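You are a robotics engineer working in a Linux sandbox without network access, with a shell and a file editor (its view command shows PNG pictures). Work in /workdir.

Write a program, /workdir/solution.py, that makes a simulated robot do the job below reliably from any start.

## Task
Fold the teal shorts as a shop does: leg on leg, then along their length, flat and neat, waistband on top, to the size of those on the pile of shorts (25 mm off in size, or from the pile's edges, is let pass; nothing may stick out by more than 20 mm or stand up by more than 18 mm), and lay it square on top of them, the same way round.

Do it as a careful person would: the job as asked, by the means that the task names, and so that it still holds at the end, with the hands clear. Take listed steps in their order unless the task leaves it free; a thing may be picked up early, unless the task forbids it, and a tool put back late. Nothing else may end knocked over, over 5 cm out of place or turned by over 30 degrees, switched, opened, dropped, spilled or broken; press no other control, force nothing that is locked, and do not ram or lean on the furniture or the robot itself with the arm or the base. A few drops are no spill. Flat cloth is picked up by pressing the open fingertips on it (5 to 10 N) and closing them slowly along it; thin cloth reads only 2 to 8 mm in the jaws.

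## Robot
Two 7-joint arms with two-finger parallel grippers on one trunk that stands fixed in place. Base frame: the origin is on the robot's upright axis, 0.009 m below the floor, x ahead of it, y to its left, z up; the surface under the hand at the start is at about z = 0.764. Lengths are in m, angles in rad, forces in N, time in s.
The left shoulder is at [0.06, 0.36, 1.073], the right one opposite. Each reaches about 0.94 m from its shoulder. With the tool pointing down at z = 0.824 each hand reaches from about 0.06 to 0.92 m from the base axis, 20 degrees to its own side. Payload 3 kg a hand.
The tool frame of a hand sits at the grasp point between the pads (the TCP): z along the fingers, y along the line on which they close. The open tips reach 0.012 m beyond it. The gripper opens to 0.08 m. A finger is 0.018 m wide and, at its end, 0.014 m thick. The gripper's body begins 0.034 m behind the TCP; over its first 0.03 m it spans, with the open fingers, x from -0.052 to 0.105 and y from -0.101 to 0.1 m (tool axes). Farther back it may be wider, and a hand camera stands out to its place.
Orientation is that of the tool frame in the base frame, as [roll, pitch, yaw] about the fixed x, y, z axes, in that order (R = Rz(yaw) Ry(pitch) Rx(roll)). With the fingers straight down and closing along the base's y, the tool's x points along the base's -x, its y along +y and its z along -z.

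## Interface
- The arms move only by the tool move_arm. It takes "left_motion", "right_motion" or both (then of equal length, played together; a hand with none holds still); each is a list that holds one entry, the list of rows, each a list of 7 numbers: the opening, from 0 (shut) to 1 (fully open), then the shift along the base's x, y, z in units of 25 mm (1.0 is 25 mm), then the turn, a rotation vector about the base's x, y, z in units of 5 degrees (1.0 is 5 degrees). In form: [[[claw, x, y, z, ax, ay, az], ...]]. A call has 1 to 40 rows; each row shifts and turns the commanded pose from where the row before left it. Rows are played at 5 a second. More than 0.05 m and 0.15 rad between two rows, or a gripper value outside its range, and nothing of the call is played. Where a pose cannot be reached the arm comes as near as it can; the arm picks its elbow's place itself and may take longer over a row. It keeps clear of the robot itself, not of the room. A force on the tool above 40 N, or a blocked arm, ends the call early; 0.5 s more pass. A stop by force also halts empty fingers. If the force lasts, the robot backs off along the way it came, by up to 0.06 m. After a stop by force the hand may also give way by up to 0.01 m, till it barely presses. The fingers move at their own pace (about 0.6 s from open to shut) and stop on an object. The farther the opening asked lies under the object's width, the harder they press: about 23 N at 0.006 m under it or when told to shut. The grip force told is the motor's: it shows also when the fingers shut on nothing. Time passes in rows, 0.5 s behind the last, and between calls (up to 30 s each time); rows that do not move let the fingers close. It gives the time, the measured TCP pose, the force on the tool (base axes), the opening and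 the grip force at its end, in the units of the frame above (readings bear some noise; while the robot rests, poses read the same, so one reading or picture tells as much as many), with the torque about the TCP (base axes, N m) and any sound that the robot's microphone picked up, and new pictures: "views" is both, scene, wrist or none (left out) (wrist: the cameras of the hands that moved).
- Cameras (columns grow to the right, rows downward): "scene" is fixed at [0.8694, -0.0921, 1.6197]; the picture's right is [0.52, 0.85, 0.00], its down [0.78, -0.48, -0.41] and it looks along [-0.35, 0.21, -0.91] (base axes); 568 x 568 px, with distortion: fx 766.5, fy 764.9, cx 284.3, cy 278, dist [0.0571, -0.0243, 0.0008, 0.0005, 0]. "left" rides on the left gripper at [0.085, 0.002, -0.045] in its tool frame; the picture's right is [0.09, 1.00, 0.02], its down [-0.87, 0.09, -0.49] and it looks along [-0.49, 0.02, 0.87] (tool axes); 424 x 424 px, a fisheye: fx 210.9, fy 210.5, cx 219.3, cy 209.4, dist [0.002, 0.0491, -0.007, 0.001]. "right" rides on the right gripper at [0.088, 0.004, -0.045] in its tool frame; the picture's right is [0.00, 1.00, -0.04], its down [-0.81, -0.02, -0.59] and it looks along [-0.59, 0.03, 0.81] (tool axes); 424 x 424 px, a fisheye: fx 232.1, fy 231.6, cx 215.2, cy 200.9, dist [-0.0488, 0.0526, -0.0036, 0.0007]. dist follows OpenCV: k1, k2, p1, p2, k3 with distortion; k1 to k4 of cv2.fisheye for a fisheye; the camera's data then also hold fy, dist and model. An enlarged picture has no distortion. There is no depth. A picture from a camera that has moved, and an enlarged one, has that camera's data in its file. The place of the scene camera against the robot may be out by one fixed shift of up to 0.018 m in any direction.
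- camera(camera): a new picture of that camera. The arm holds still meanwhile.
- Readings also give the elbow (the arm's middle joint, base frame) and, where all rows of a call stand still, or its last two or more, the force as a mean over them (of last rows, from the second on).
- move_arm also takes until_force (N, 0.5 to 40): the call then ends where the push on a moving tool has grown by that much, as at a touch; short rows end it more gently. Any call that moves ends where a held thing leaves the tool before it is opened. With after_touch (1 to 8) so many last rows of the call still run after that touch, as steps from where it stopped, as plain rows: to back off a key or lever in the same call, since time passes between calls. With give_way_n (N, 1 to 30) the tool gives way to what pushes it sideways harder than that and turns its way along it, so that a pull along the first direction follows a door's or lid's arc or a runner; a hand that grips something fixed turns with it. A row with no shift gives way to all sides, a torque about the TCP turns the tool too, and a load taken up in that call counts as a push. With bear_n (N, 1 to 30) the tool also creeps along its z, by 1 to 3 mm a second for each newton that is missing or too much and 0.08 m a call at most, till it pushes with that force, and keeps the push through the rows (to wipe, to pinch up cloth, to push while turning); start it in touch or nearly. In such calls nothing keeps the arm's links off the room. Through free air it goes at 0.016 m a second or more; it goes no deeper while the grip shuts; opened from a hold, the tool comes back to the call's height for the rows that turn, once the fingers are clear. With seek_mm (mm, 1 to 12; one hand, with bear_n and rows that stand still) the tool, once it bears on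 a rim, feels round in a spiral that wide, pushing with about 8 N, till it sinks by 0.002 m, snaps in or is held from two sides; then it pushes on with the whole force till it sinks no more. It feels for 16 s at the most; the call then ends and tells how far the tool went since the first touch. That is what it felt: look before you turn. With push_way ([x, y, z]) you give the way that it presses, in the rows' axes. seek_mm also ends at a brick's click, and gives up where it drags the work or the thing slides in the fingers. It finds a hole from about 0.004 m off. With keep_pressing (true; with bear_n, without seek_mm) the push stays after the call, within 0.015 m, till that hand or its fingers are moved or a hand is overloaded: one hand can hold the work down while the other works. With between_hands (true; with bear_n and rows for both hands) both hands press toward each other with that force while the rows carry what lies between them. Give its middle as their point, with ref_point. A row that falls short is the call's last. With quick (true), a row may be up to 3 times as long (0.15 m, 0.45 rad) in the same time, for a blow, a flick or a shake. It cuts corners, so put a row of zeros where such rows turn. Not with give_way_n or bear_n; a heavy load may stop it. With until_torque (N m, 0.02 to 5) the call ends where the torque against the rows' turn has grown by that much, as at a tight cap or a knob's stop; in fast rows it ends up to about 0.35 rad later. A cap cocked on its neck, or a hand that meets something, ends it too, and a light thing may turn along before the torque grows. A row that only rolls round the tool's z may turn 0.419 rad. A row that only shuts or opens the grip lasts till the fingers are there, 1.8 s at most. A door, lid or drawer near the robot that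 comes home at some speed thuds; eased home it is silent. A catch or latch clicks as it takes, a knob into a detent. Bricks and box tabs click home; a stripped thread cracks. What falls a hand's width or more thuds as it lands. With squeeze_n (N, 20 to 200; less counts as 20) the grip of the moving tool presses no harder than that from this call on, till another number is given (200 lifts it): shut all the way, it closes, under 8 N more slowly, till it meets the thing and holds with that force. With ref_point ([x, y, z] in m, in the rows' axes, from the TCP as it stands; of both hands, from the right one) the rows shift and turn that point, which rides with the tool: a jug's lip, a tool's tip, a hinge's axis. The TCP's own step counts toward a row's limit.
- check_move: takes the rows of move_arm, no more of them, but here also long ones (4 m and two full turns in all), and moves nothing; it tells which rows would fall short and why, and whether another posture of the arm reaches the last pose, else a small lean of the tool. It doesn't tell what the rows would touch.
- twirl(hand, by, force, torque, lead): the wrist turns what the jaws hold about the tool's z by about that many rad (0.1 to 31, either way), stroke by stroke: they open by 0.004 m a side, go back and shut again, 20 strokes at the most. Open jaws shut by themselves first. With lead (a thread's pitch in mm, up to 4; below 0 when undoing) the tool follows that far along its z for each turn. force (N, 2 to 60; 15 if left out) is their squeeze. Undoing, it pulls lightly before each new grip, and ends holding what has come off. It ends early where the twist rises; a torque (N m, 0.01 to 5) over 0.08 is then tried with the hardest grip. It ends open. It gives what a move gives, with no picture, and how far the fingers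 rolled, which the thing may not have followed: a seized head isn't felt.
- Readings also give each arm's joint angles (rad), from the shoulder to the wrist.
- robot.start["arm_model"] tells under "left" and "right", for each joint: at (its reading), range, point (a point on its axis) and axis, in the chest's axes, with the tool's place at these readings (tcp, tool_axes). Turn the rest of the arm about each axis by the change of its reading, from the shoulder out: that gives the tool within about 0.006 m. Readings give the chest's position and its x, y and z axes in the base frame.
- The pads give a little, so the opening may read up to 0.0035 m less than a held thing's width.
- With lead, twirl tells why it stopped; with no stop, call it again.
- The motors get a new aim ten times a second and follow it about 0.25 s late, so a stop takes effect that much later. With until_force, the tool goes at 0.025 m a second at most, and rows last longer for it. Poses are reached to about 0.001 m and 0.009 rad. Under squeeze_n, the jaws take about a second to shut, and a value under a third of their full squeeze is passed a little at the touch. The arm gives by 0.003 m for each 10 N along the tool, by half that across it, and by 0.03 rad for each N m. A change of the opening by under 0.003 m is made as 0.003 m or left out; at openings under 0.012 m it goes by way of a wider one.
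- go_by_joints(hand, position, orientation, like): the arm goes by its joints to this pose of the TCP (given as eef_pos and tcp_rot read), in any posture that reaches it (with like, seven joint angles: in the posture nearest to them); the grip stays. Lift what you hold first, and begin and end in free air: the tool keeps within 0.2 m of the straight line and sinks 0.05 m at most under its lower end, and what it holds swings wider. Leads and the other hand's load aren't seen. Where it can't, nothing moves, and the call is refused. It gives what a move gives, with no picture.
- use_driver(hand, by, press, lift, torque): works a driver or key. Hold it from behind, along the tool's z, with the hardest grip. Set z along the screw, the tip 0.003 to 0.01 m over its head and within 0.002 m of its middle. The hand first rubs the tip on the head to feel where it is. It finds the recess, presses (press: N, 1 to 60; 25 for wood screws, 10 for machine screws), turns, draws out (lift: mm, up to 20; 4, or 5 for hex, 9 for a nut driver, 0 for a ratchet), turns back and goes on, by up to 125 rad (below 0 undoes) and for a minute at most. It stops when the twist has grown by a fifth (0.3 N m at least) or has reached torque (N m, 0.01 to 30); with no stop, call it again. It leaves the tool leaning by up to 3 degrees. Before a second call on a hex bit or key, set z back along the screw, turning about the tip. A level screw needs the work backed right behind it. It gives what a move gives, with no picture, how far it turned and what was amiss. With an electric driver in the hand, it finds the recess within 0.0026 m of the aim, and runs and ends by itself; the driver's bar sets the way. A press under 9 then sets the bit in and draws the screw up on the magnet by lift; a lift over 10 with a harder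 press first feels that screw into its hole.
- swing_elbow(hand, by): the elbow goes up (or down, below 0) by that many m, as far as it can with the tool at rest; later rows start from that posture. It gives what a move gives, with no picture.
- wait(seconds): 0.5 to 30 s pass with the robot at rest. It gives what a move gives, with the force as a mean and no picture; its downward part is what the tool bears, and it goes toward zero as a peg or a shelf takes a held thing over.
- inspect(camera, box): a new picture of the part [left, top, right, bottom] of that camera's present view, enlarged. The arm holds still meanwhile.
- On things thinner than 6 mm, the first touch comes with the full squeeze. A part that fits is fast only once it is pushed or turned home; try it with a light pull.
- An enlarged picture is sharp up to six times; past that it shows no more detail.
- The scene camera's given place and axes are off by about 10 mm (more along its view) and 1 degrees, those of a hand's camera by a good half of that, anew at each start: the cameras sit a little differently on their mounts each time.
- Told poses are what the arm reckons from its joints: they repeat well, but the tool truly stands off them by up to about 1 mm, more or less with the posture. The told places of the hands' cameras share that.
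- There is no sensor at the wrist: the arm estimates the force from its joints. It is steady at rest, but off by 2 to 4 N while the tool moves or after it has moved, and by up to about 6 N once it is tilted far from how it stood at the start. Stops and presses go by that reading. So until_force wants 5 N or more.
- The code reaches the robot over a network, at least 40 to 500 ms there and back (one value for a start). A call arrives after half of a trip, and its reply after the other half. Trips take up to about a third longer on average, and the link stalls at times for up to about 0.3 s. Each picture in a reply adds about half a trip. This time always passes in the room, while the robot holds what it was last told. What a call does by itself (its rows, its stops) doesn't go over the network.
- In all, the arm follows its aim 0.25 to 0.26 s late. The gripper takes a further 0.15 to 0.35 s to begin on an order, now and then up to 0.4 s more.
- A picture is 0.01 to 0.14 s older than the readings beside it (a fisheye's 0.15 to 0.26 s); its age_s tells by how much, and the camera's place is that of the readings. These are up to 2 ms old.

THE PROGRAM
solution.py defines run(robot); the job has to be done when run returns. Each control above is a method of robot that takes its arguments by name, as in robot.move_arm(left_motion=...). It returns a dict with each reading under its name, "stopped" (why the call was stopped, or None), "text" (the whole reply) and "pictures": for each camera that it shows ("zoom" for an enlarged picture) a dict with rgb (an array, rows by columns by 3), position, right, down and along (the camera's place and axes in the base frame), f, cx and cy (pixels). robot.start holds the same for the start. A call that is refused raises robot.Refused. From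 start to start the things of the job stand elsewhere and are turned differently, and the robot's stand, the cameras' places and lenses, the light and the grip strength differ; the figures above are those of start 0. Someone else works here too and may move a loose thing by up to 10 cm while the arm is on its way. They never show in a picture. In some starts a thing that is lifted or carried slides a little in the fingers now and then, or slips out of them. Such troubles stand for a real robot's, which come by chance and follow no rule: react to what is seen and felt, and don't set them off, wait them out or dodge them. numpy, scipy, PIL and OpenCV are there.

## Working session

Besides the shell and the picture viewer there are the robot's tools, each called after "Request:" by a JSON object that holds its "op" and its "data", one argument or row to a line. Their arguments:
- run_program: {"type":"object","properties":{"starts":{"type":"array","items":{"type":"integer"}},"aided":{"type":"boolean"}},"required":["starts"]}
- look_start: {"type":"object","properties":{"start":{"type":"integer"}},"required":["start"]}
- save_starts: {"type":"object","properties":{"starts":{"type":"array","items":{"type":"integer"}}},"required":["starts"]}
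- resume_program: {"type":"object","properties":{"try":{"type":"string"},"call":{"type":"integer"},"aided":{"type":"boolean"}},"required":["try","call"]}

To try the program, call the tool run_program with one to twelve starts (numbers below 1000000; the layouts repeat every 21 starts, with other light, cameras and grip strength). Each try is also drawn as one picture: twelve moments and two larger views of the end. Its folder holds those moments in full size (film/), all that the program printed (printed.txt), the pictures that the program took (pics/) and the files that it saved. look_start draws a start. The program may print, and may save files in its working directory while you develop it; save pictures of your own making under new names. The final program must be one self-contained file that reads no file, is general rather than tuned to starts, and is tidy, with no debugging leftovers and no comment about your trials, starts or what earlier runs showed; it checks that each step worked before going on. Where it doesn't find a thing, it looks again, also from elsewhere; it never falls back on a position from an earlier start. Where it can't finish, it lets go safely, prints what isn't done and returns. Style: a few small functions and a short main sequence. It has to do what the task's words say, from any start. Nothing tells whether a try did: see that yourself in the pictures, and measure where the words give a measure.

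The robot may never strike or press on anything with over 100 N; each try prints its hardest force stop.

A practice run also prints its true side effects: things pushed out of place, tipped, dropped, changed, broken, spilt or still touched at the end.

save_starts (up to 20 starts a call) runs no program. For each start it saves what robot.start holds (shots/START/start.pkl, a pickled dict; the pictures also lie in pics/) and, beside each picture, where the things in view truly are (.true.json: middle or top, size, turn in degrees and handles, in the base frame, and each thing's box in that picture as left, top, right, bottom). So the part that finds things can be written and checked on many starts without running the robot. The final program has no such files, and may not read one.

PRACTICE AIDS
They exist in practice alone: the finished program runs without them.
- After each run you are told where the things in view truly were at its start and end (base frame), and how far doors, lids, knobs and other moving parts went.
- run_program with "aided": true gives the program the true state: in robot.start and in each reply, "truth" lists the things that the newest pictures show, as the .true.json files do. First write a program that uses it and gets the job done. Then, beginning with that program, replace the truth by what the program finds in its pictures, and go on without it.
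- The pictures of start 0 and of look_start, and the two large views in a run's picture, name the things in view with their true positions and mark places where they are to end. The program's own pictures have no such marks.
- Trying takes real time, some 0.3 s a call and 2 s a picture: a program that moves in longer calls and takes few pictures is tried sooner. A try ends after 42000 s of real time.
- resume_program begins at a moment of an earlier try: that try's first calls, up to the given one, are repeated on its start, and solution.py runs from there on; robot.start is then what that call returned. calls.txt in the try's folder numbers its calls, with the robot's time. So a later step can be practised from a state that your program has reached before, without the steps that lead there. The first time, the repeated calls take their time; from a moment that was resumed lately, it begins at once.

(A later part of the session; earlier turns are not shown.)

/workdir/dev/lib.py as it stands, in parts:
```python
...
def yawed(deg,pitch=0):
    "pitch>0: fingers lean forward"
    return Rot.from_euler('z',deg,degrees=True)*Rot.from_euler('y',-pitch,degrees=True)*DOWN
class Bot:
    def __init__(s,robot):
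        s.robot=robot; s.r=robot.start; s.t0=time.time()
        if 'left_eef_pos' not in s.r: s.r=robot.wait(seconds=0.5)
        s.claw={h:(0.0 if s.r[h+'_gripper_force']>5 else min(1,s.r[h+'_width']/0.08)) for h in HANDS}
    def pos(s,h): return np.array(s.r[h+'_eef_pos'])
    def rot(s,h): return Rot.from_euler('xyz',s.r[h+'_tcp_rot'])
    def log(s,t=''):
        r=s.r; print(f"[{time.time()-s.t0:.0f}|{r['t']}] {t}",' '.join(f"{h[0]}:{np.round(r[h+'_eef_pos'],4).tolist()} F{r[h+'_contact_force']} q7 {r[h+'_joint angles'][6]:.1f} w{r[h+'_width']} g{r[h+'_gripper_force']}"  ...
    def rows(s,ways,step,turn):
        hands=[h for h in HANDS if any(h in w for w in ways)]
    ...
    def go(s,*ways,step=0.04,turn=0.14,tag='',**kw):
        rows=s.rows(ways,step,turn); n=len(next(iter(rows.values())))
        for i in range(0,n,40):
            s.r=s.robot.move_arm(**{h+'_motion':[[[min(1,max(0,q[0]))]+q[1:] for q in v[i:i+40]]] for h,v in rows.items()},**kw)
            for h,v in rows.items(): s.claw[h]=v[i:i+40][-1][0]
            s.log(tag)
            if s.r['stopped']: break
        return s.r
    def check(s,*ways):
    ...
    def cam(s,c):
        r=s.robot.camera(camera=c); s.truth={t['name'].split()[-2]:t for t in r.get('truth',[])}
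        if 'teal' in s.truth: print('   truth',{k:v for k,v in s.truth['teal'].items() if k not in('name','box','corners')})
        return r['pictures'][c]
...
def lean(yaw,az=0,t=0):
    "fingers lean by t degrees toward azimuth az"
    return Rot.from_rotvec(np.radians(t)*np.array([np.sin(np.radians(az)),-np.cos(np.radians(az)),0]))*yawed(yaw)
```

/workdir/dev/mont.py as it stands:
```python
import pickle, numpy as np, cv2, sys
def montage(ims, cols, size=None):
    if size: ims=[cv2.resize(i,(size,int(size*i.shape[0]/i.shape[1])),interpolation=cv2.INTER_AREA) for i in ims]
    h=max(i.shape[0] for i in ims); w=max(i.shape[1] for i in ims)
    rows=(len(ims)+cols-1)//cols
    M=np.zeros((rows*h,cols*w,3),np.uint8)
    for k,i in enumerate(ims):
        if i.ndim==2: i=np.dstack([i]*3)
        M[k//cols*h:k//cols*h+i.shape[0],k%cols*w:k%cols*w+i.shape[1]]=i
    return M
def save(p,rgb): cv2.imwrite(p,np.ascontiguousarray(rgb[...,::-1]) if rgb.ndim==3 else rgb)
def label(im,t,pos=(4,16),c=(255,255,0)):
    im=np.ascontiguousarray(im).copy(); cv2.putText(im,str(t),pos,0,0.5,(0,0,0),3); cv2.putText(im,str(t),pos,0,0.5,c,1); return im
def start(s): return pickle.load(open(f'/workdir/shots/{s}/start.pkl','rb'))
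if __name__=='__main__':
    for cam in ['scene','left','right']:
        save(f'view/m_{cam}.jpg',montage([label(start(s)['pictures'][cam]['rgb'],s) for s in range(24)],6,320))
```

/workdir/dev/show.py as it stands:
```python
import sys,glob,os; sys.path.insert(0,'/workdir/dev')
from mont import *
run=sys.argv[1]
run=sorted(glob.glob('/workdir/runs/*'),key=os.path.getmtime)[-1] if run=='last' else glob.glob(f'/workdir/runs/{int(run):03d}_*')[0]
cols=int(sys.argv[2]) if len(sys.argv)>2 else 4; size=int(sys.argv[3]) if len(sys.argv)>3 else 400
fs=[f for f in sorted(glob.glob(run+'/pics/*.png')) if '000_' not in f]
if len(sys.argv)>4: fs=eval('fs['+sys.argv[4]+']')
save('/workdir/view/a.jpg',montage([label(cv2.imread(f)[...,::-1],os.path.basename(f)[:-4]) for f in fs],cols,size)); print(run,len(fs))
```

View /workdir/view/a.jpg

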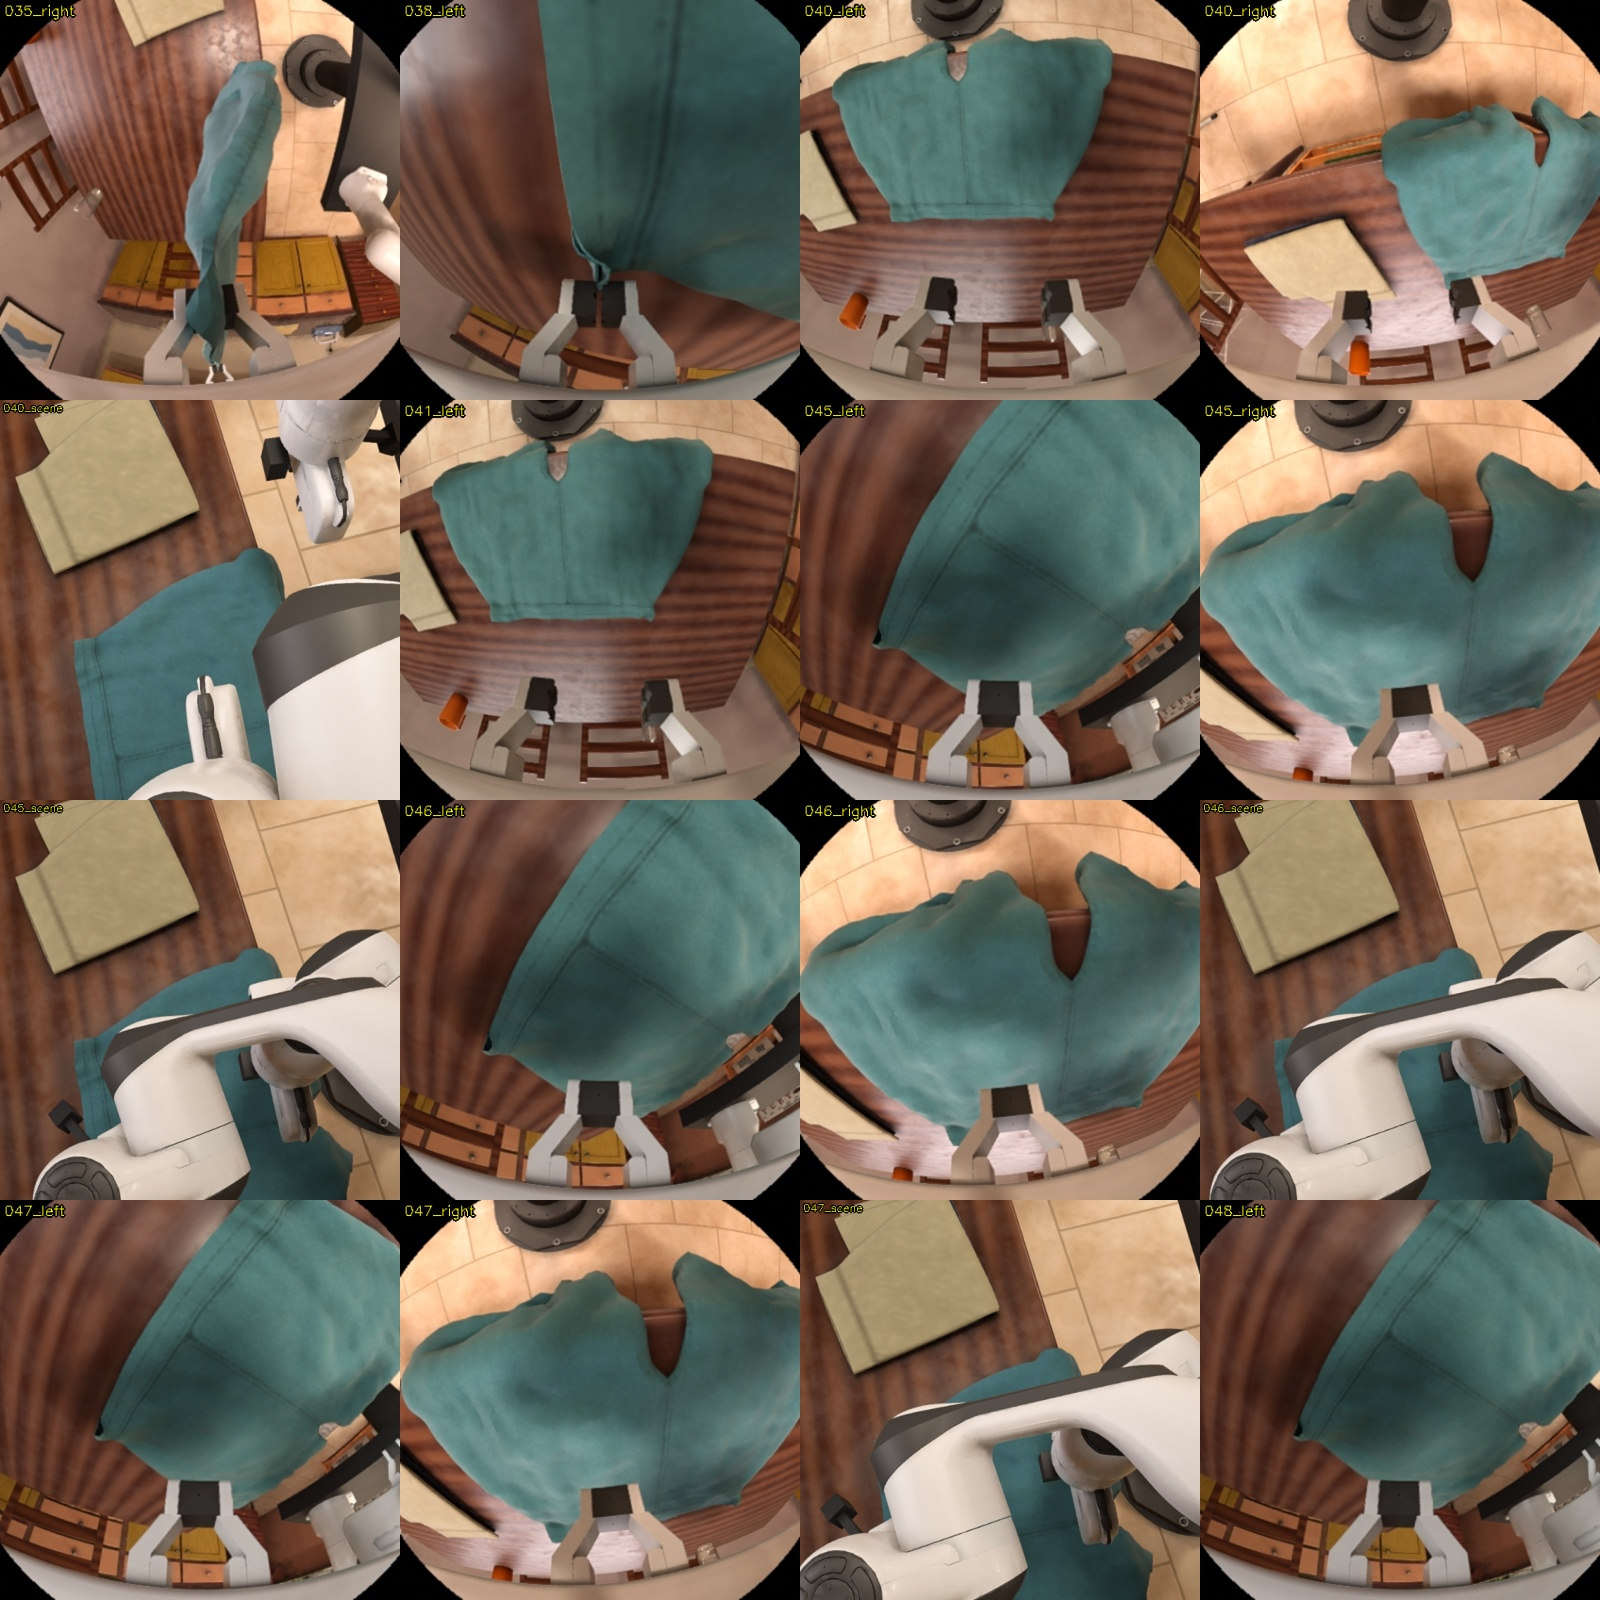

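View /workdir/runs/012_start1/film.png

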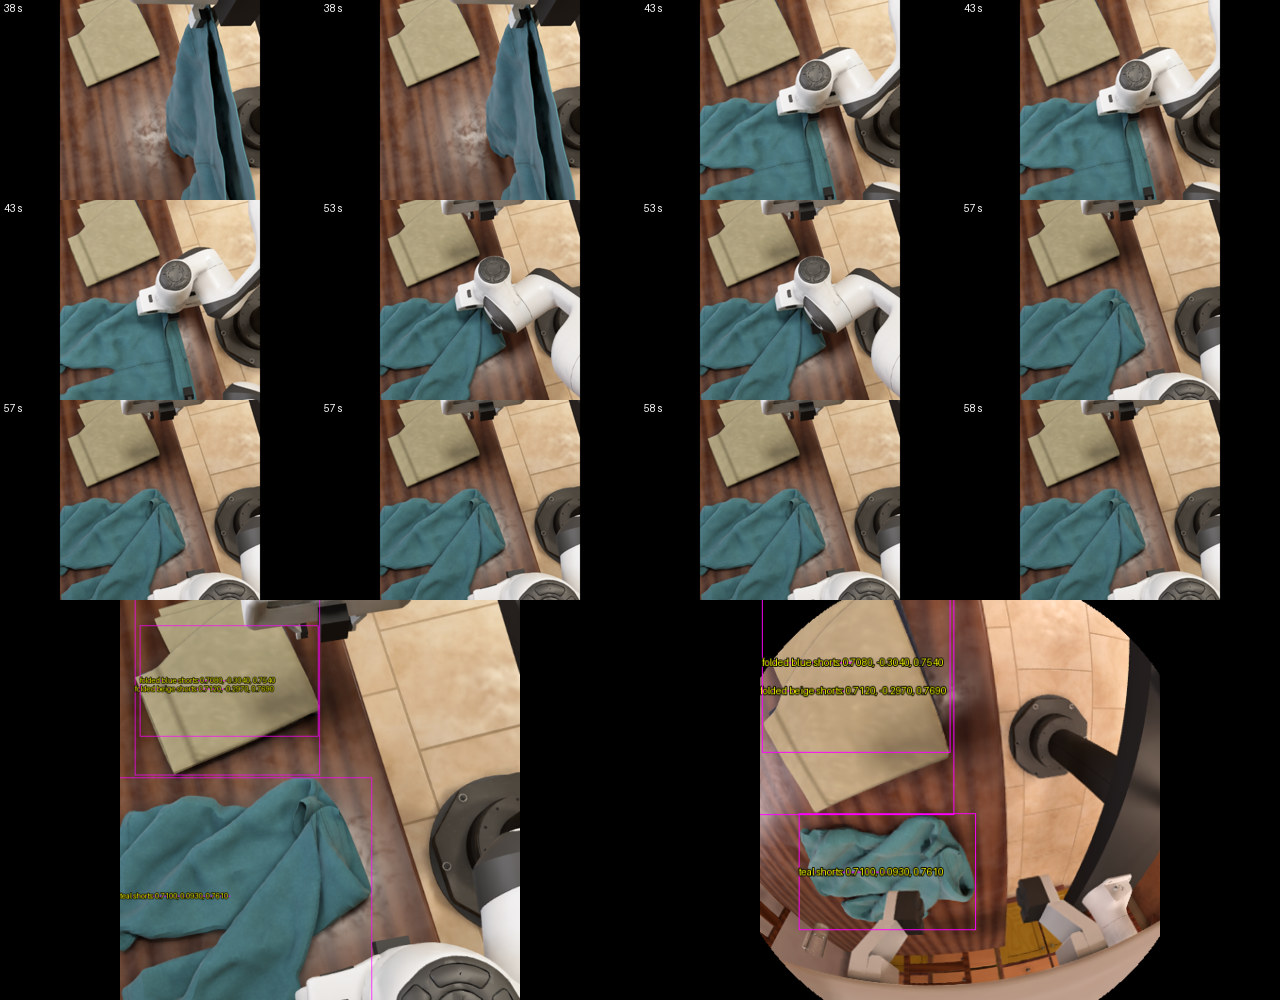

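```bash
cd /workdir && cat > solution.py <<'E'
import sys; sys.path.insert(0,'/workdir/dev')
from lib import *
def run(robot):
    b=Bot(robot); b.claw={'left':0,'right':0}; zt=0.746
    b.go({'left':([0.76,0.365,zt+0.033],yawed(90)),'right':([0.76,0.015,zt+0.033],)})
    b.go({'right':(None,None,0.4),'n':1},{'right':([0.765,0.0,zt+0.1],)},{'right':([0.65,-0.25,zt+0.25],yawed(90))})
    b.go({'left':([0.76,0.32,zt+0.10],yawed(50))},{'left':([0.76,0.19,zt+0.15],yawed(0))},{'left':([0.76,0.07,zt+0.10],lean(-50,-30,8))},{'left':([0.76,0.015,zt+0.04],lean(-90,-20,12))},views='both')
    b.cam('right')
    b.go({'left':(None,None,0.4),'n':1},{'left':([0.765,0.01,zt+0.1],)},{'left':([0.66,0.2,zt+0.3],yawed(-90))})
    b.cam('left')
    c=np.array(b.truth['teal']['own_corners'])[2:].mean(0); n=np.array(b.truth['teal']['neck'])
    c=np.array([c[0]-0.02,c[1]+0.02,zt]); n=np.array([n[0]-0.02,n[1]-0.015,zt])
    b.go({'left':(n+[0,0,.1],lean(-90,0,5),0.5),'right':(c+[0,0,.1],lean(90,0,5),0.5)},{'left':(n+[0,0,.04],),'right':(c+[0,0,.04],)},{'left':(n+[0,0,.016],),'right':(c+[0,0,.016],),'n':3},views='wrist')
    b.go({'left':(None,None,0),'right':(None,None,0),'n':2},views='wrist')
    d=np.linalg.norm(c-n)
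    def both(x,z,t,**k): return {'left':([x,0.25,z],lean(-90,0,t)),'right':([x,0.25-d,z],lean(90,30,t)),**k}
    b.go(both(0.6,1.0,5),both(0.45,1.28,10),views='both')
    b.go(both(0.36,1.28,0),both(0.36,0.84,0),both(0.6,0.81,0),both(0.78,zt+0.03,15),views='both')
    b.go({'left':(None,None,0.4),'right':(None,None,0.4),'n':1},both(0.78,zt+0.12,15))
    b.go({'left':([0.6,0.25,1.1],yawed(0,-10)),'right':([0.45,-0.15,1.0],yawed(60,0))},views='both')
    b.cam('left')
E
```

```text
(no output)
```

Request:
{"op": "resume_program", "data": {
  "try": "013_start1",
  "call": 27,
  "aided": true
}}

```text
start 1: the program ran to its end; ended at 84 s after 13 calls; force stops 0; side effects: none; picture: runs/019_start1/film.png
truly, at the start (base frame, m): teal shorts middle [0.695, 0.125, 0.778], its own corners (two of the hem, then the upper outer ends) [[0.644, 0.16, 0.747], [0.673, 0.052, 0.747], [0.651, 0.033, 0.772], [0.601, 0.159, 0.751]], the middle of its top edge [0.694, 0.039, 0.791], 19% lying open; folded beige shorts middle [0.712, -0.297, 0.769]; folded blue shorts middle [0.708, -0.304, 0.754]
truly, at the end (base frame, m): teal shorts middle [0.587, 0.111, 0.745], its own corners (two of the hem, then the upper outer ends) [[0.452, -0.083, 0.64], [0.52, 0.378, 0.759], [0.748, 0.019, 0.777], [0.789, -0.008, 0.767]], the middle of its top edge [0.792, 0.154, 0.766], 57% lying open; folded beige shorts middle [0.712, -0.297, 0.769]; folded blue shorts middle [0.708, -0.304, 0.754]
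g36.9  
[24|49.4]  l:[0.7607, 0.3655, 0.7792] F[-0.4, -0.2, -0.9] q7 1.1 w0.0024 g14.7 r:[0.6489, -0.249, 0.9955] F[0.5, 1.7, -0.3] q7 -1.5 w0.0319 g0.0  
[52|55.1]  l:[0.7593, 0.0144, 0.786] F[-2.5, 0.8, 2.3] q7 -1.5 w0.0022 g14.6 r:[0.6494, -0.2493, 0.9958] F[0.3, 1.4, 0.3] q7 -1.5 w0.0319 g0.1  
   truth {'centre': [0.588, 0.109, 0.745], 'top_z': 0.781, 'own_corners': [[0.451, -0.083, 0.641], [0.52, 0.377, 0.759], [0.762, 0.032, 0.77], [0.789, -0.008, 0.767]], 'lies_open': 0.57, 'neck': [0.793, 0.149, 0.766]}
[68|59.0]  l:[0.6601, 0.2012, 1.045] F[-2.0, -0.2, -0.7] q7 -1.6 w0.0322 g0.0 r:[0.6495, -0.2495, 0.9957] F[-0.1, 1.3, 1.0] q7 -1.5 w0.0319 g0.1  
   truth {'centre': [0.587, 0.11, 0.745], 'top_z': 0.793, 'own_corners': [[0.452, -0.083, 0.64], [0.52, 0.378, 0.759], [0.747, 0.019, 0.778], [0.789, -0.008, 0.767]], 'lies_open': 0.57, 'neck': [0.792, 0.153, 0.767]}
[71|62.9]  l:[0.7396, 0.1571, 0.9064] F[0.0, 0.3, 1.0] q7 -1.4 w0.0382 g0.0 r:[0.7254, -0.0343, 0.8794] F[1.4, 2.0, 0.3] q7 -1.1 w0.0379 g0.1  ['left hand out of reach, approached as far as the arm can: row 7 (row 7: the arm would meet the other arm; short by 0.019 m and 0.0 rad)']
[73|64.8]  l:[0.7393, 0.1568, 0.9065] F[-0.2, 0.1, 0.6] q7 -1.4 w0.0 g26.9 r:[0.7255, -0.0347, 0.8795] F[1.3, 1.9, 0.5] q7 -1.1 w0.0 g28.9  
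[76|67.5]  l:[0.6593, 0.2096, 0.9594] F[-0.7, 0.4, -0.5] q7 -1.6 w0.0 g27.0 r:[0.658, 0.0574, 0.9446] F[-0.4, 0.4, 0.6] q7 -0.6 w0.0 g29.0  ['right hand out of reach, approached as far as the arm can: row 4 (row 4: the arm would meet the other arm; short by 0.007 m and 0.0 rad)']
[90|76.7]  l:[0.7451, 0.2506, 0.784] F[0.2, -0.6, 0.2] q7 -0.8 w0.0 g27.0 r:[0.7362, 0.1349, 0.7843] F[0.8, 1.0, -0.8] q7 -0.8 w0.0 g29.1  ['right hand out of reach, approached as far as the arm can: row 35 (row 35: the arm is stretched; short by 0.008 m and 0.017 rad)']
[100|79.8]  l:[0.7562, 0.2503, 0.8097] F[-0.4, -1.7, -0.1] q7 -0.9 w0.0319 g0.0 r:[0.7445, 0.1325, 0.8029] F[-0.2, 1.7, 0.4] q7 -0.8 w0.0319 g0.1  ['right hand out of reach, approached as far as the arm can: row 2 (row 2: the arm is stretched; short by 0.011 m and 0.0 rad)']
[103|83.4]  l:[0.5996, 0.2507, 1.1004] F[-0.8, 0.4, -0.3] q7 0.2 w0.0319 g0.1 r:[0.4497, -0.1495, 0.9999] F[-0.5, 2.1, 0.6] q7 -0.8 w0.0319 g0.2  
   truth {'centre': [0.587, 0.111, 0.745], 'top_z': 0.793, 'own_corners': [[0.452, -0.083, 0.64], [0.52, 0.378, 0.759], [0.748, 0.019, 0.777], [0.789, -0.008, 0.767]], 'lies_open': 0.57, 'neck': [0.792, 0.154, 0.766]}
```

```bash
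cd /workdir && python dev/show.py last 5 360
```

```text
/workdir/runs/019_start1 19
```

View /workdir/view/a.jpg

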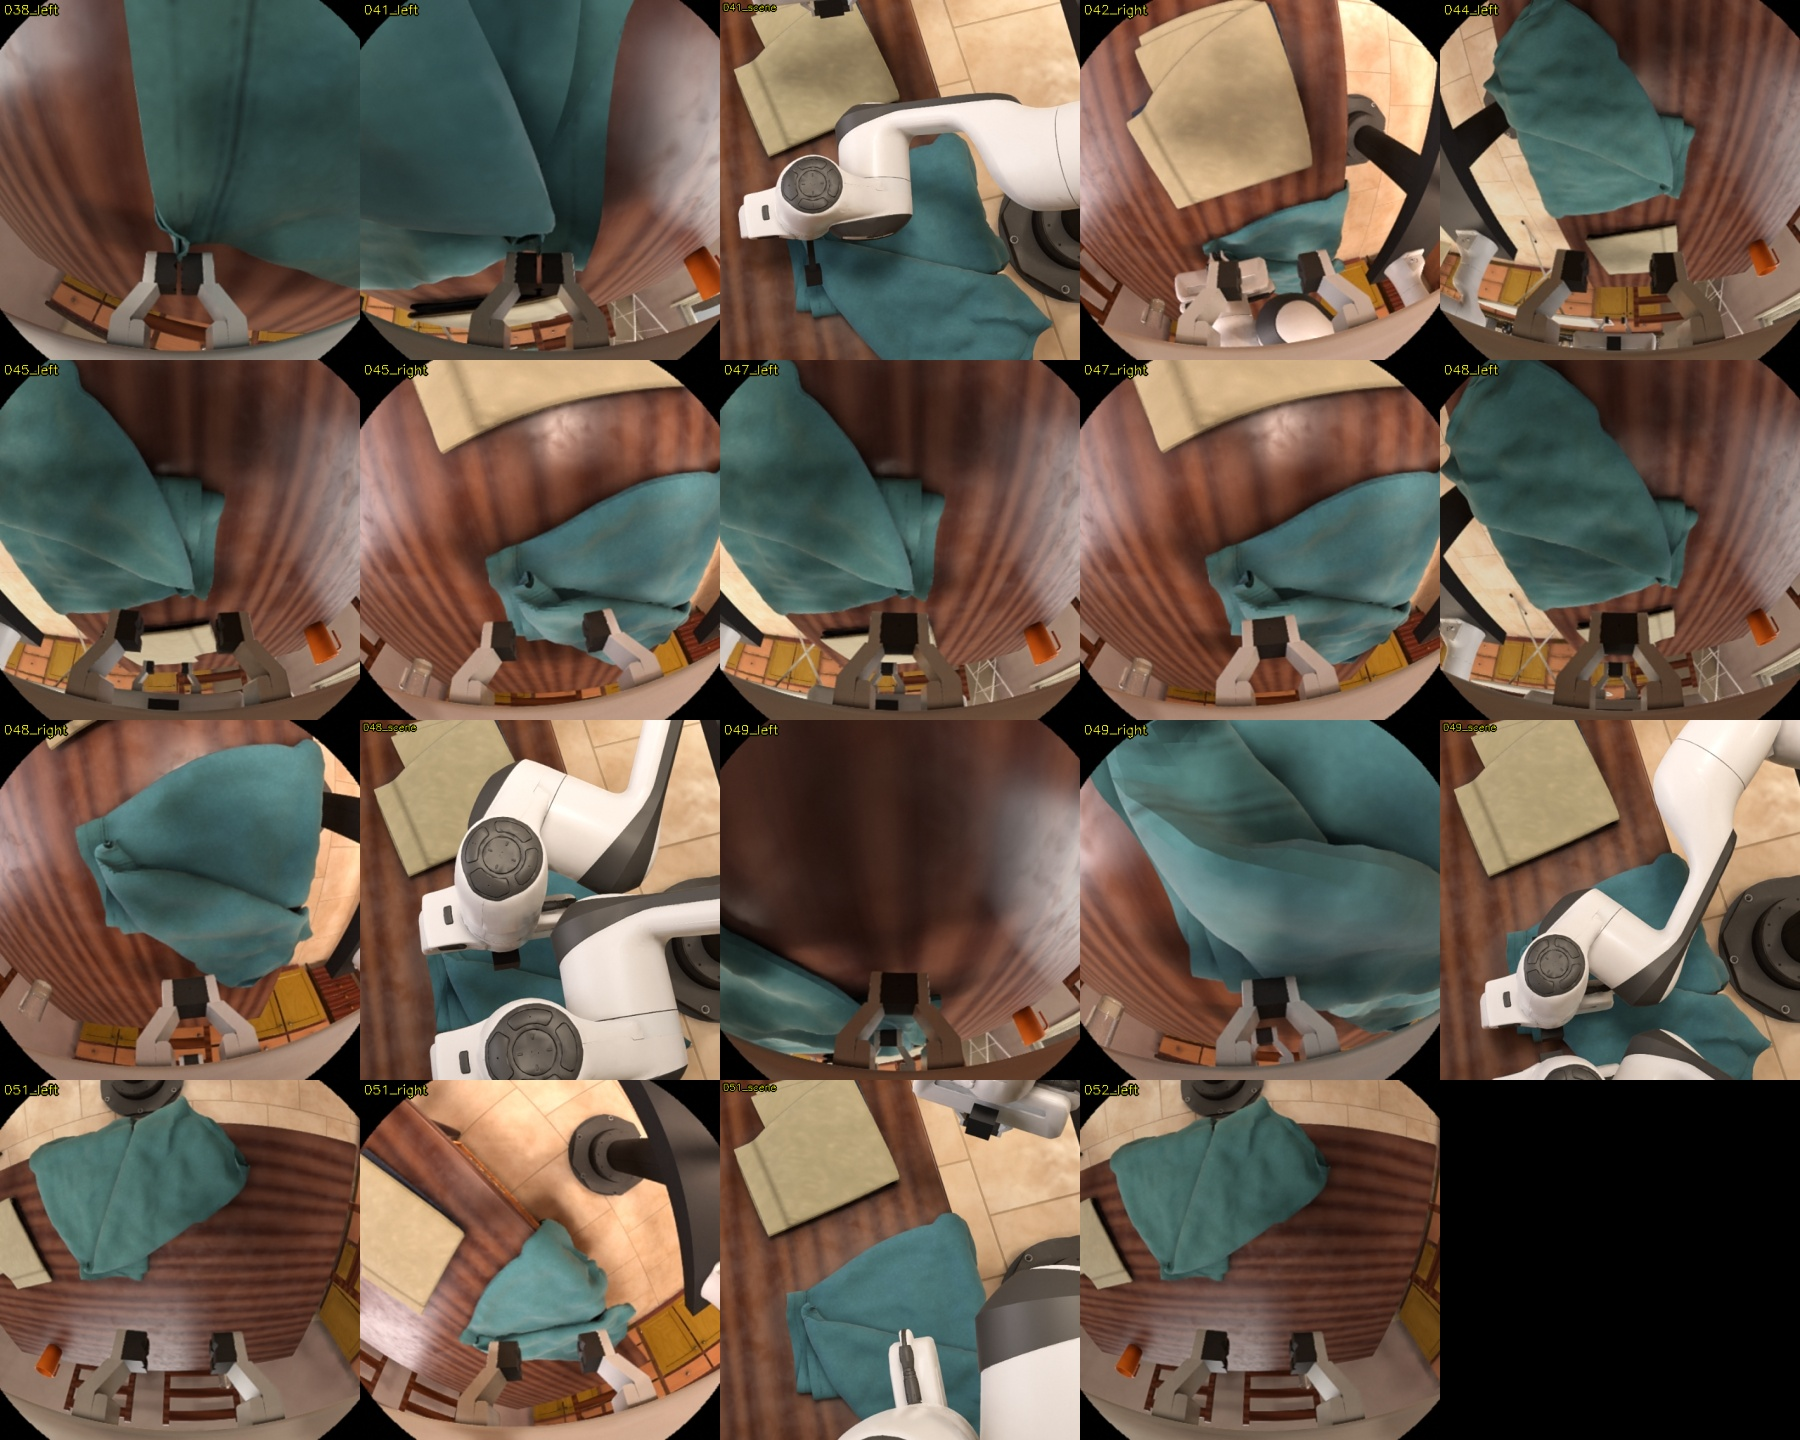

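```bash
cd /workdir && cat dev/ik.py; python - <<'E'
import pickle,numpy as np
s=pickle.load(open('shots/1/start.pkl','rb'))
m=s['arm_model']
for h in m:
    print(h); 
    for k,v in m[h].items():
        if isinstance(v,list) and isinstance(v[0],dict):
            for j in v: print('  ',j)
        else: print(k,v)
print(s.keys())
E
cat runs/018_start1/printed.txt | cut -c1-330
```

```text
import sys; sys.path.insert(0,'/workdir/dev')
from lib import *
from scipy.optimize import least_squares
AM=pickle.load(open('/workdir/shots/0/start.pkl','rb'))['arm_model']; CH=np.array([0,0,1.073])
def rodr(a,t):
    K=np.array([[0,-a[2],a[1]],[a[2],0,-a[0]],[-a[1],a[0],0]]); return np.eye(3)+np.sin(t)*K+(1-np.cos(t))*K@K
def fk(h,q):
    m=AM[h]; R=np.eye(3); t=np.zeros(3); pts=[]; axs=[]
    for i in range(7):
        p=np.array(m['point'][i]); a=unit(m['axis'][i]); pts.append(R@p+t+CH); axs.append(R@a)
        Q=rodr(a,q[i]-m['at'][i]); t=t+R@(p-Q@p); R=R@Q
    return R@np.array(m['tcp'])+t+CH, R@np.array(m['tool_axes']).T, np.array(pts), np.array(axs)
def ik(h,p,R,q0=None,it=80):
    m=AM[h]; lo,hi=np.array(m['range']).T; q=np.array(m['at'] if q0 is None else q0,float); R=R.as_matrix()
    for _ in range(it):
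        P,M,pts,axs=fk(h,q); e=np.r_[p-P,0.3*Rot.from_matrix(R@M.T).as_rotvec()]
        if np.linalg.norm(e)<3e-4: break
        J=np.r_[np.cross(axs,P-pts).T,0.3*axs.T]
        for _ in range(2):
            d=J.T@np.linalg.solve(J@J.T+3e-4*np.eye(6),e); blk=((q<=lo)&(d<0))|((q>=hi)&(d>0)); J[:,blk]=0
        q=np.clip(q+d*min(1,0.3/(abs(d).max()+1e-9)),lo,hi)
    return q,np.linalg.norm(e)
if __name__=='__main__':
    for z in [0.765,0.81,0.9,1.0,1.1,1.2,1.3,1.4,1.5,1.6]:
        out=[]
        for pitch in [0,10,20,30,45,60,90]:
            q=None; r=0.4
            while 1:
                q,e=ik('left',np.array([0.06+r,0.36,z]),yawed(0,pitch),q)
                if e>1e-3 and (r>0.7 or q[3]<0.8): break
                r+=0.01
            out.append(round(r-0.01,2))
        print(z,out)
left
at [0.21834, -0.05288, 0.07732, 2.04046, 0.00454, 1.15401, 0.29426]
range [[-2.86234, 2.86234], [-1.72788, 1.72788], [-2.86234, 2.86234], [0.10472, 3.03687], [-2.86234, 2.86234], [-0.57596, 3.12414], [-3.64774, 2.07694]]
point [[0.06, 0.36, 0.0], [0.06, 0.36, 0.0], [0.0437, 0.3636, 0.3156], [0.1225, 0.3396, 0.3199], [0.4904, 0.2279, 0.2398], [0.4904, 0.2279, 0.2398], [0.5746, 0.2024, 0.1328]]
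axis [[0.0, 0.0, -1.0], [0.2166, 0.9763, 0.0], [0.0516, -0.0115, -0.9986], [0.2913, 0.9566, 0.0041], [-0.8752, 0.2647, 0.4049], [0.2895, 0.9572, 0.0], [0.0002, -0.0001, 1.0]]
slides [False, False, False, False, False, False, False]
tcp [0.5746, 0.2025, 0.0328]
tool_axes [[-1.0, -0.0006, 0.0002], [-0.0006, 1.0, 0.0001], [-0.0002, 0.0001, -1.0]]
right
at [0.17558, -0.06458, 0.08604, 2.16665, 0.00663, 1.04074, 0.25866]
range [[-2.86234, 2.86234], [-1.72788, 1.72788], [-2.86234, 2.86234], [0.10472, 3.03687], [-2.86234, 2.86234], [-0.57596, 3.12414], [-3.64774, 2.07694]]
point [[0.06, -0.36, 0.0], [0.06, -0.36, 0.0], [0.0399, -0.3636, 0.3153], [0.1195, -0.3422, 0.3206], [0.4798, -0.2465, 0.1971], [0.4798, -0.2465, 0.1971], [0.5647, -0.224, 0.09]]
axis [[0.0, 0.0, 1.0], [-0.1747, 0.9846, 0.0], [-0.0635, -0.0113, 0.9979], [-0.2586, 0.966, -0.0055], [0.8334, 0.2202, -0.5069], [-0.2554, 0.9668, 0.0001], [-0.0016, -0.0003, -1.0]]
slides [False, False, False, False, False, False, False]
tcp [0.5645, -0.2241, -0.01]
tool_axes [[-1.0, 0.0004, 0.0016], [0.0004, 1.0, -0.0003], [-0.0016, -0.0003, -1.0]]
dict_keys(['stopped', 'text', 't', 'left_eef_pos', 'left_tcp_rot', 'left_contact_force', 'left_moment', 'left_width', 'left_gripper_force', 'left_joint angles', 'left_elbow', 'right_eef_pos', 'right_tcp_rot', 'right_contact_force', 'right_moment', 'right_width', 'right_gripper_force', 'right_joint angles', 'right_elbow', 'chest position', 'chest axes', 'pictures', 'arm_model'])
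   truth {'centre': [0.567, 0.173, 0.734], 'top_z': 0.776, 'own_corners': [[0.45, -0.085, 0.642], [0.403, 0.421, 0.665], [0.78, 0.354, 0.761], [0.79, -0.002, 0.769]], 'lies_open': 0.75, 'neck': [0.789, 0.182, 0.751]}
[3|55.1] joints l:[0.7711, 0.1817, 0.8961] F[-1.9, 0.9, 0.3] q7 -2.4 w0.0403 g0.0 r:[0.4501, -0.0999, 1.0015] F[1.0, 0.9, 0.3] q7 0.8 w0.0401 g0.1  
[-0.457, 1.161, 1.14, 1.316, -1.042, 1.299, -2.435] [0.3661, 0.4269, 1.1669]
[10|58.6]  l:[0.7713, 0.1819, 0.7616] F[-2.9, 0.9, 4.9] q7 -2.4 w0.0403 g0.0 r:[0.5164, 0.1744, 0.7607] F[0.5, 1.6, 3.8] q7 0.6 w0.0401 g0.0  
[41|65.5]  l:[0.7709, 0.1814, 0.762] F[-4.0, -0.2, 4.7] q7 -2.4 w0.0036 g14.1 r:[0.5168, 0.1736, 0.7608] F[3.5, 1.1, 2.9] q7 0.5 w0.0026 g37.3  
[59|68.7]  l:[0.7704, 0.0506, 1.0742] F[-3.3, 0.0, 1.3] q7 -2.5 w0.0036 g14.2 r:[0.5163, 0.024, 1.074] F[2.8, 1.7, -1.3] q7 0.6 w0.0026 g36.8  ['left hand out of reach, approached as far as the arm can: row 12 (row 12: the arm would meet the other arm; short by 0.018 m and 0.0 rad)']
[0.147, 1.145, 1.093, 0.48, -0.962, 1.745, -2.548] [0.3501, 0.243, 1.1688]
   truth {'centre': [0.579, 0.047, 0.93], 'top_z': 1.076, 'own_corners': [[0.437, 0.062, 0.763], [0.459, 0.101, 0.766], [0.786, 0.069, 0.905], [0.777, 0.024, 0.893]], 'lies_open': 0.16, 'neck': [0.786, 0.05, 1.076]}
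[70|70.7]  l:[0.7708, 0.0498, 1.0739] F[-2.1, -1.3, -1.4] q7 -2.6 w0.0036 g14.3 r:[0.5169, 0.0349, 1.0659] F[0.7, 1.3, 1.2] q7 0.6 w0.0396 g0.1  ['right hand out of reach, approached as far as the arm can: row 2 (row 2: the arm would meet the other arm; short by 0.023 m and 0.0 rad)']
```

```bash
cd /workdir && python dev/show.py 18 5 360; ls runs/01[4-7]*/pics | grep png | tr '\n' ' '
```

```text
/workdir/runs/018_start1 10
000_left.png 000_right.png 000_scene.png 043_left.png 044_left.png 048_left.png 048_right.png 049_left.png 049_right.png 049_scene.png 050_left.png 050_right.png 050_scene.png 051_left.png 044_left.png 045_left.png 049_left.png 051_left.png 051_right.png 052_left.png 052_right.png 053_scene.png 054_left.png 054_right.png 055_scene.png 044_left.png 045_left.png 049_left.png 049_right.png 051_left.png 051_right.png 051_scene.png 052_left.png 053_left.png 053_right.png 053_scene.png 054_left.png 055_right.png 
```

View /workdir/view/a.jpg

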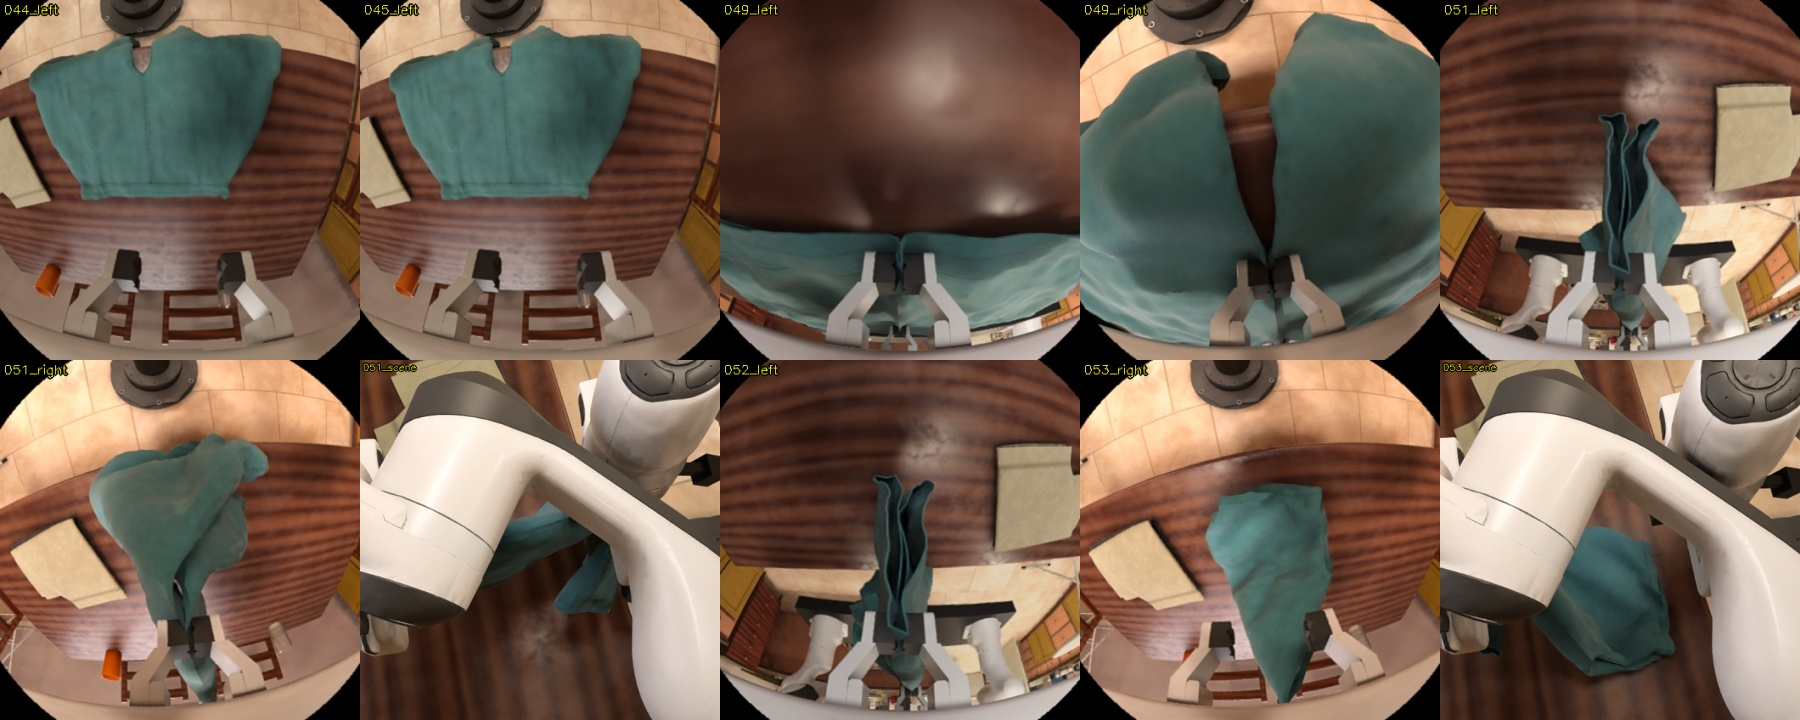

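```bash
cd /workdir && python - <<'E'
import re
s=open('dev/lib.py').read()
s=s.replace("""F{r[h+'_contact_force']} q7 {r[h+'_joint angles'][6]:.1f} w{r[h+'_width']} g{r[h+'_gripper_force']}\"""","""Fz{r[h+'_contact_force'][2]} E{np.round(r[h+'_elbow'],2).tolist()} w{r[h+'_width']}\"""").replace("np.round(r[h+'_eef_pos'],4)","np.round(r[h+'_eef_pos'],3)")
s=s.replace("            if s.r['stopped']: break\n","            if 'out of reach' in s.r['text'] and s.strict: raise Exception('short')\n            if s.r['stopped']: break\n").replace("class Bot:\n","class Bot:\n    strict=True\n")
open('dev/lib.py','w').write(s)
E
cat > solution.py <<'E'
import sys; sys.path.insert(0,'/workdir/dev')
from lib import *
def run(robot):
    b=Bot(robot); b.claw={'left':0,'right':0}; zt=0.746
    w=b.pos('left'); c=b.pos('right')
    b.go({'left':(w+[0,0,.15],),'right':(c+[0,0,.15],)},{'left':([0.72,0.12,zt+0.24],yawed(-168)),'right':([0.472,0.065,zt+0.24],yawed(12))},views='both')
    b.cam('left')
    b.go({'left':([0.715,0.14,zt+0.17],),'right':([0.467,0.085,zt+0.2],)},{'left':([0.68,0.31,zt+0.035],),'right':([0.432,0.255,zt+0.06],)},views='both')
    b.cam('left')
    b.go({'right':(None,None,0.5),'n':1},{'right':([0.42,0.22,zt+0.12],)},{'right':([0.55,0.0,zt+0.25],yawed(90))},views='both')
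    b.cam('right')
    c=np.array(b.truth['teal']['own_corners'])[2:].mean(0)
    c=np.array([c[0]-0.022,c[1]+0.022,zt])
    b.go({'right':(c+[0,0,.1],lean(100,0,5),0.5)},{'right':(c+[0,0,.04],)},{'right':(c+[0,0,.016],),'n':3},views='wrist')
    b.go({'right':(None,None,0),'n':2},views='wrist')
    d=np.linalg.norm((c-b.pos('left'))[:2])
    def both(x,z,t,**k): return {'left':([x,0.23,z],lean(-100,0,t)),'right':([x,0.23-d,z],lean(90,30,t)),**k}
    b.go(both(0.6,1.0,5),both(0.45,1.28,10),views='both')
    b.cam('right')
    b.go(both(0.36,1.28,0),both(0.36,0.84,0),both(0.6,0.81,0),both(0.78,zt+0.035,18),views='both')
    b.go({'left':(None,None,0.4),'right':(None,None,0.4),'n':1},both(0.78,zt+0.12,20))
    b.go({'left':([0.6,0.25,1.1],yawed(0,-10)),'right':([0.45,-0.15,1.0],yawed(60,0))},views='both')
    b.cam('left')
E
```

```text
(no output)
```

Request:
{"op": "resume_program", "data": {
  "try": "018_start1",
  "call": 34,
  "aided": true
}}

```text
start 1: the program crashed; ended at 79 s after 7 calls; force stops 0; side effects: teal shorts is still touched; picture: runs/020_start1/film.png
truly, at the start (base frame, m): teal shorts middle [0.695, 0.125, 0.778], its own corners (two of the hem, then the upper outer ends) [[0.644, 0.16, 0.747], [0.673, 0.052, 0.747], [0.651, 0.033, 0.772], [0.601, 0.159, 0.751]], the middle of its top edge [0.694, 0.039, 0.791], 19% lying open; folded beige shorts middle [0.712, -0.297, 0.769]; folded blue shorts middle [0.708, -0.304, 0.754]
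truly, at the end (base frame, m): teal shorts middle [0.515, 0.183, 0.716], its own corners (two of the hem, then the upper outer ends) [[0.456, 0.026, 0.586], [0.459, 0.213, 0.597], [0.718, 0.169, 0.759], [0.713, 0.148, 0.781]], the middle of its top edge [0.695, 0.314, 0.782], 31% lying open
[18|68.8]  l:[0.72, 0.12, 0.984] Fz0.5 E[0.34, 0.42, 1.22] w0.0036 r:[0.472, 0.066, 0.985] Fz-0.7 E[0.13, -0.21, 1.36] w0.0026  
   truth {'centre': [0.528, 0.077, 0.843], 'top_z': 0.986, 'own_corners': [[0.419, 0.023, 0.675], [0.378, 0.118, 0.686], [0.735, 0.137, 0.815], [0.732, 0.094, 0.803]], 'lies_open': 0.24, 'neck': [0.736, 0.123, 0.986]}
[35|71.7]  l:[0.68, 0.31, 0.781] Fz0.8 E[0.31, 0.54, 1.18] w0.0036 r:[0.431, 0.255, 0.806] Fz0.2 E[0.14, -0.07, 1.2] w0.0026  
   truth {'centre': [0.512, 0.183, 0.725], 'top_z': 0.806, 'own_corners': [[0.44, 0.042, 0.587], [0.454, 0.217, 0.604], [0.719, 0.17, 0.759], [0.718, 0.146, 0.775]], 'lies_open': 0.32, 'neck': [0.695, 0.312, 0.783]}
[64|75.9]  l:[0.68, 0.31, 0.781] Fz0.2 E[0.31, 0.54, 1.18] w0.0036 r:[0.55, 0.0, 0.997] Fz-0.8 E[0.17, -0.24, 1.35] w0.0396  
   truth {'centre': [0.514, 0.182, 0.716], 'top_z': 0.787, 'own_corners': [[0.455, 0.026, 0.586], [0.458, 0.213, 0.597], [0.718, 0.169, 0.759], [0.714, 0.146, 0.779]], 'lies_open': 0.32, 'neck': [0.695, 0.312, 0.783]}
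[86|78.8]  l:[0.68, 0.312, 0.781] Fz-1.2 E[0.31, 0.54, 1.17] w0.0036 r:[0.688, 0.169, 0.854] Fz2.8 E[0.31, -0.15, 1.05] w0.0396  ['right hand out of reach, approached as far as the arm can: row 7 (row 7: the arm is stretched; short by 0.014 m and 0.017 rad)']
Traceback (most recent call last):
  File "solution.py", line 14, in run
    b.go({'right':(c+[0,0,.1],lean(100,0,5),0.5)},{'right':(c+[0,0,.04],)},{'right':(c+[0,0,.016],),'n':3},views='wrist')
    ~~~~^^^^^^^^^^^^^^^^^^^^^^^^^^^^^^^^^^^^^^^^^^^^^^^^^^^^^^^^^^^^^^^^^^^^^^^^^^^^^^^^^^^^^^^^^^^^^^^^^^^^^^^^^^^^^^^^^
  File "/workdir/dev/lib.py", line 81, in go
    if 'out of reach' in s.r['text'] and s.strict: raise Exception('short')
                                                   ^^^^^^^^^^^^^^^^^^^^^^^^
Exception: short
```

```bash
cd /workdir && python dev/show.py last 6 300 4:
```

```text
/workdir/runs/020_start1 10
```

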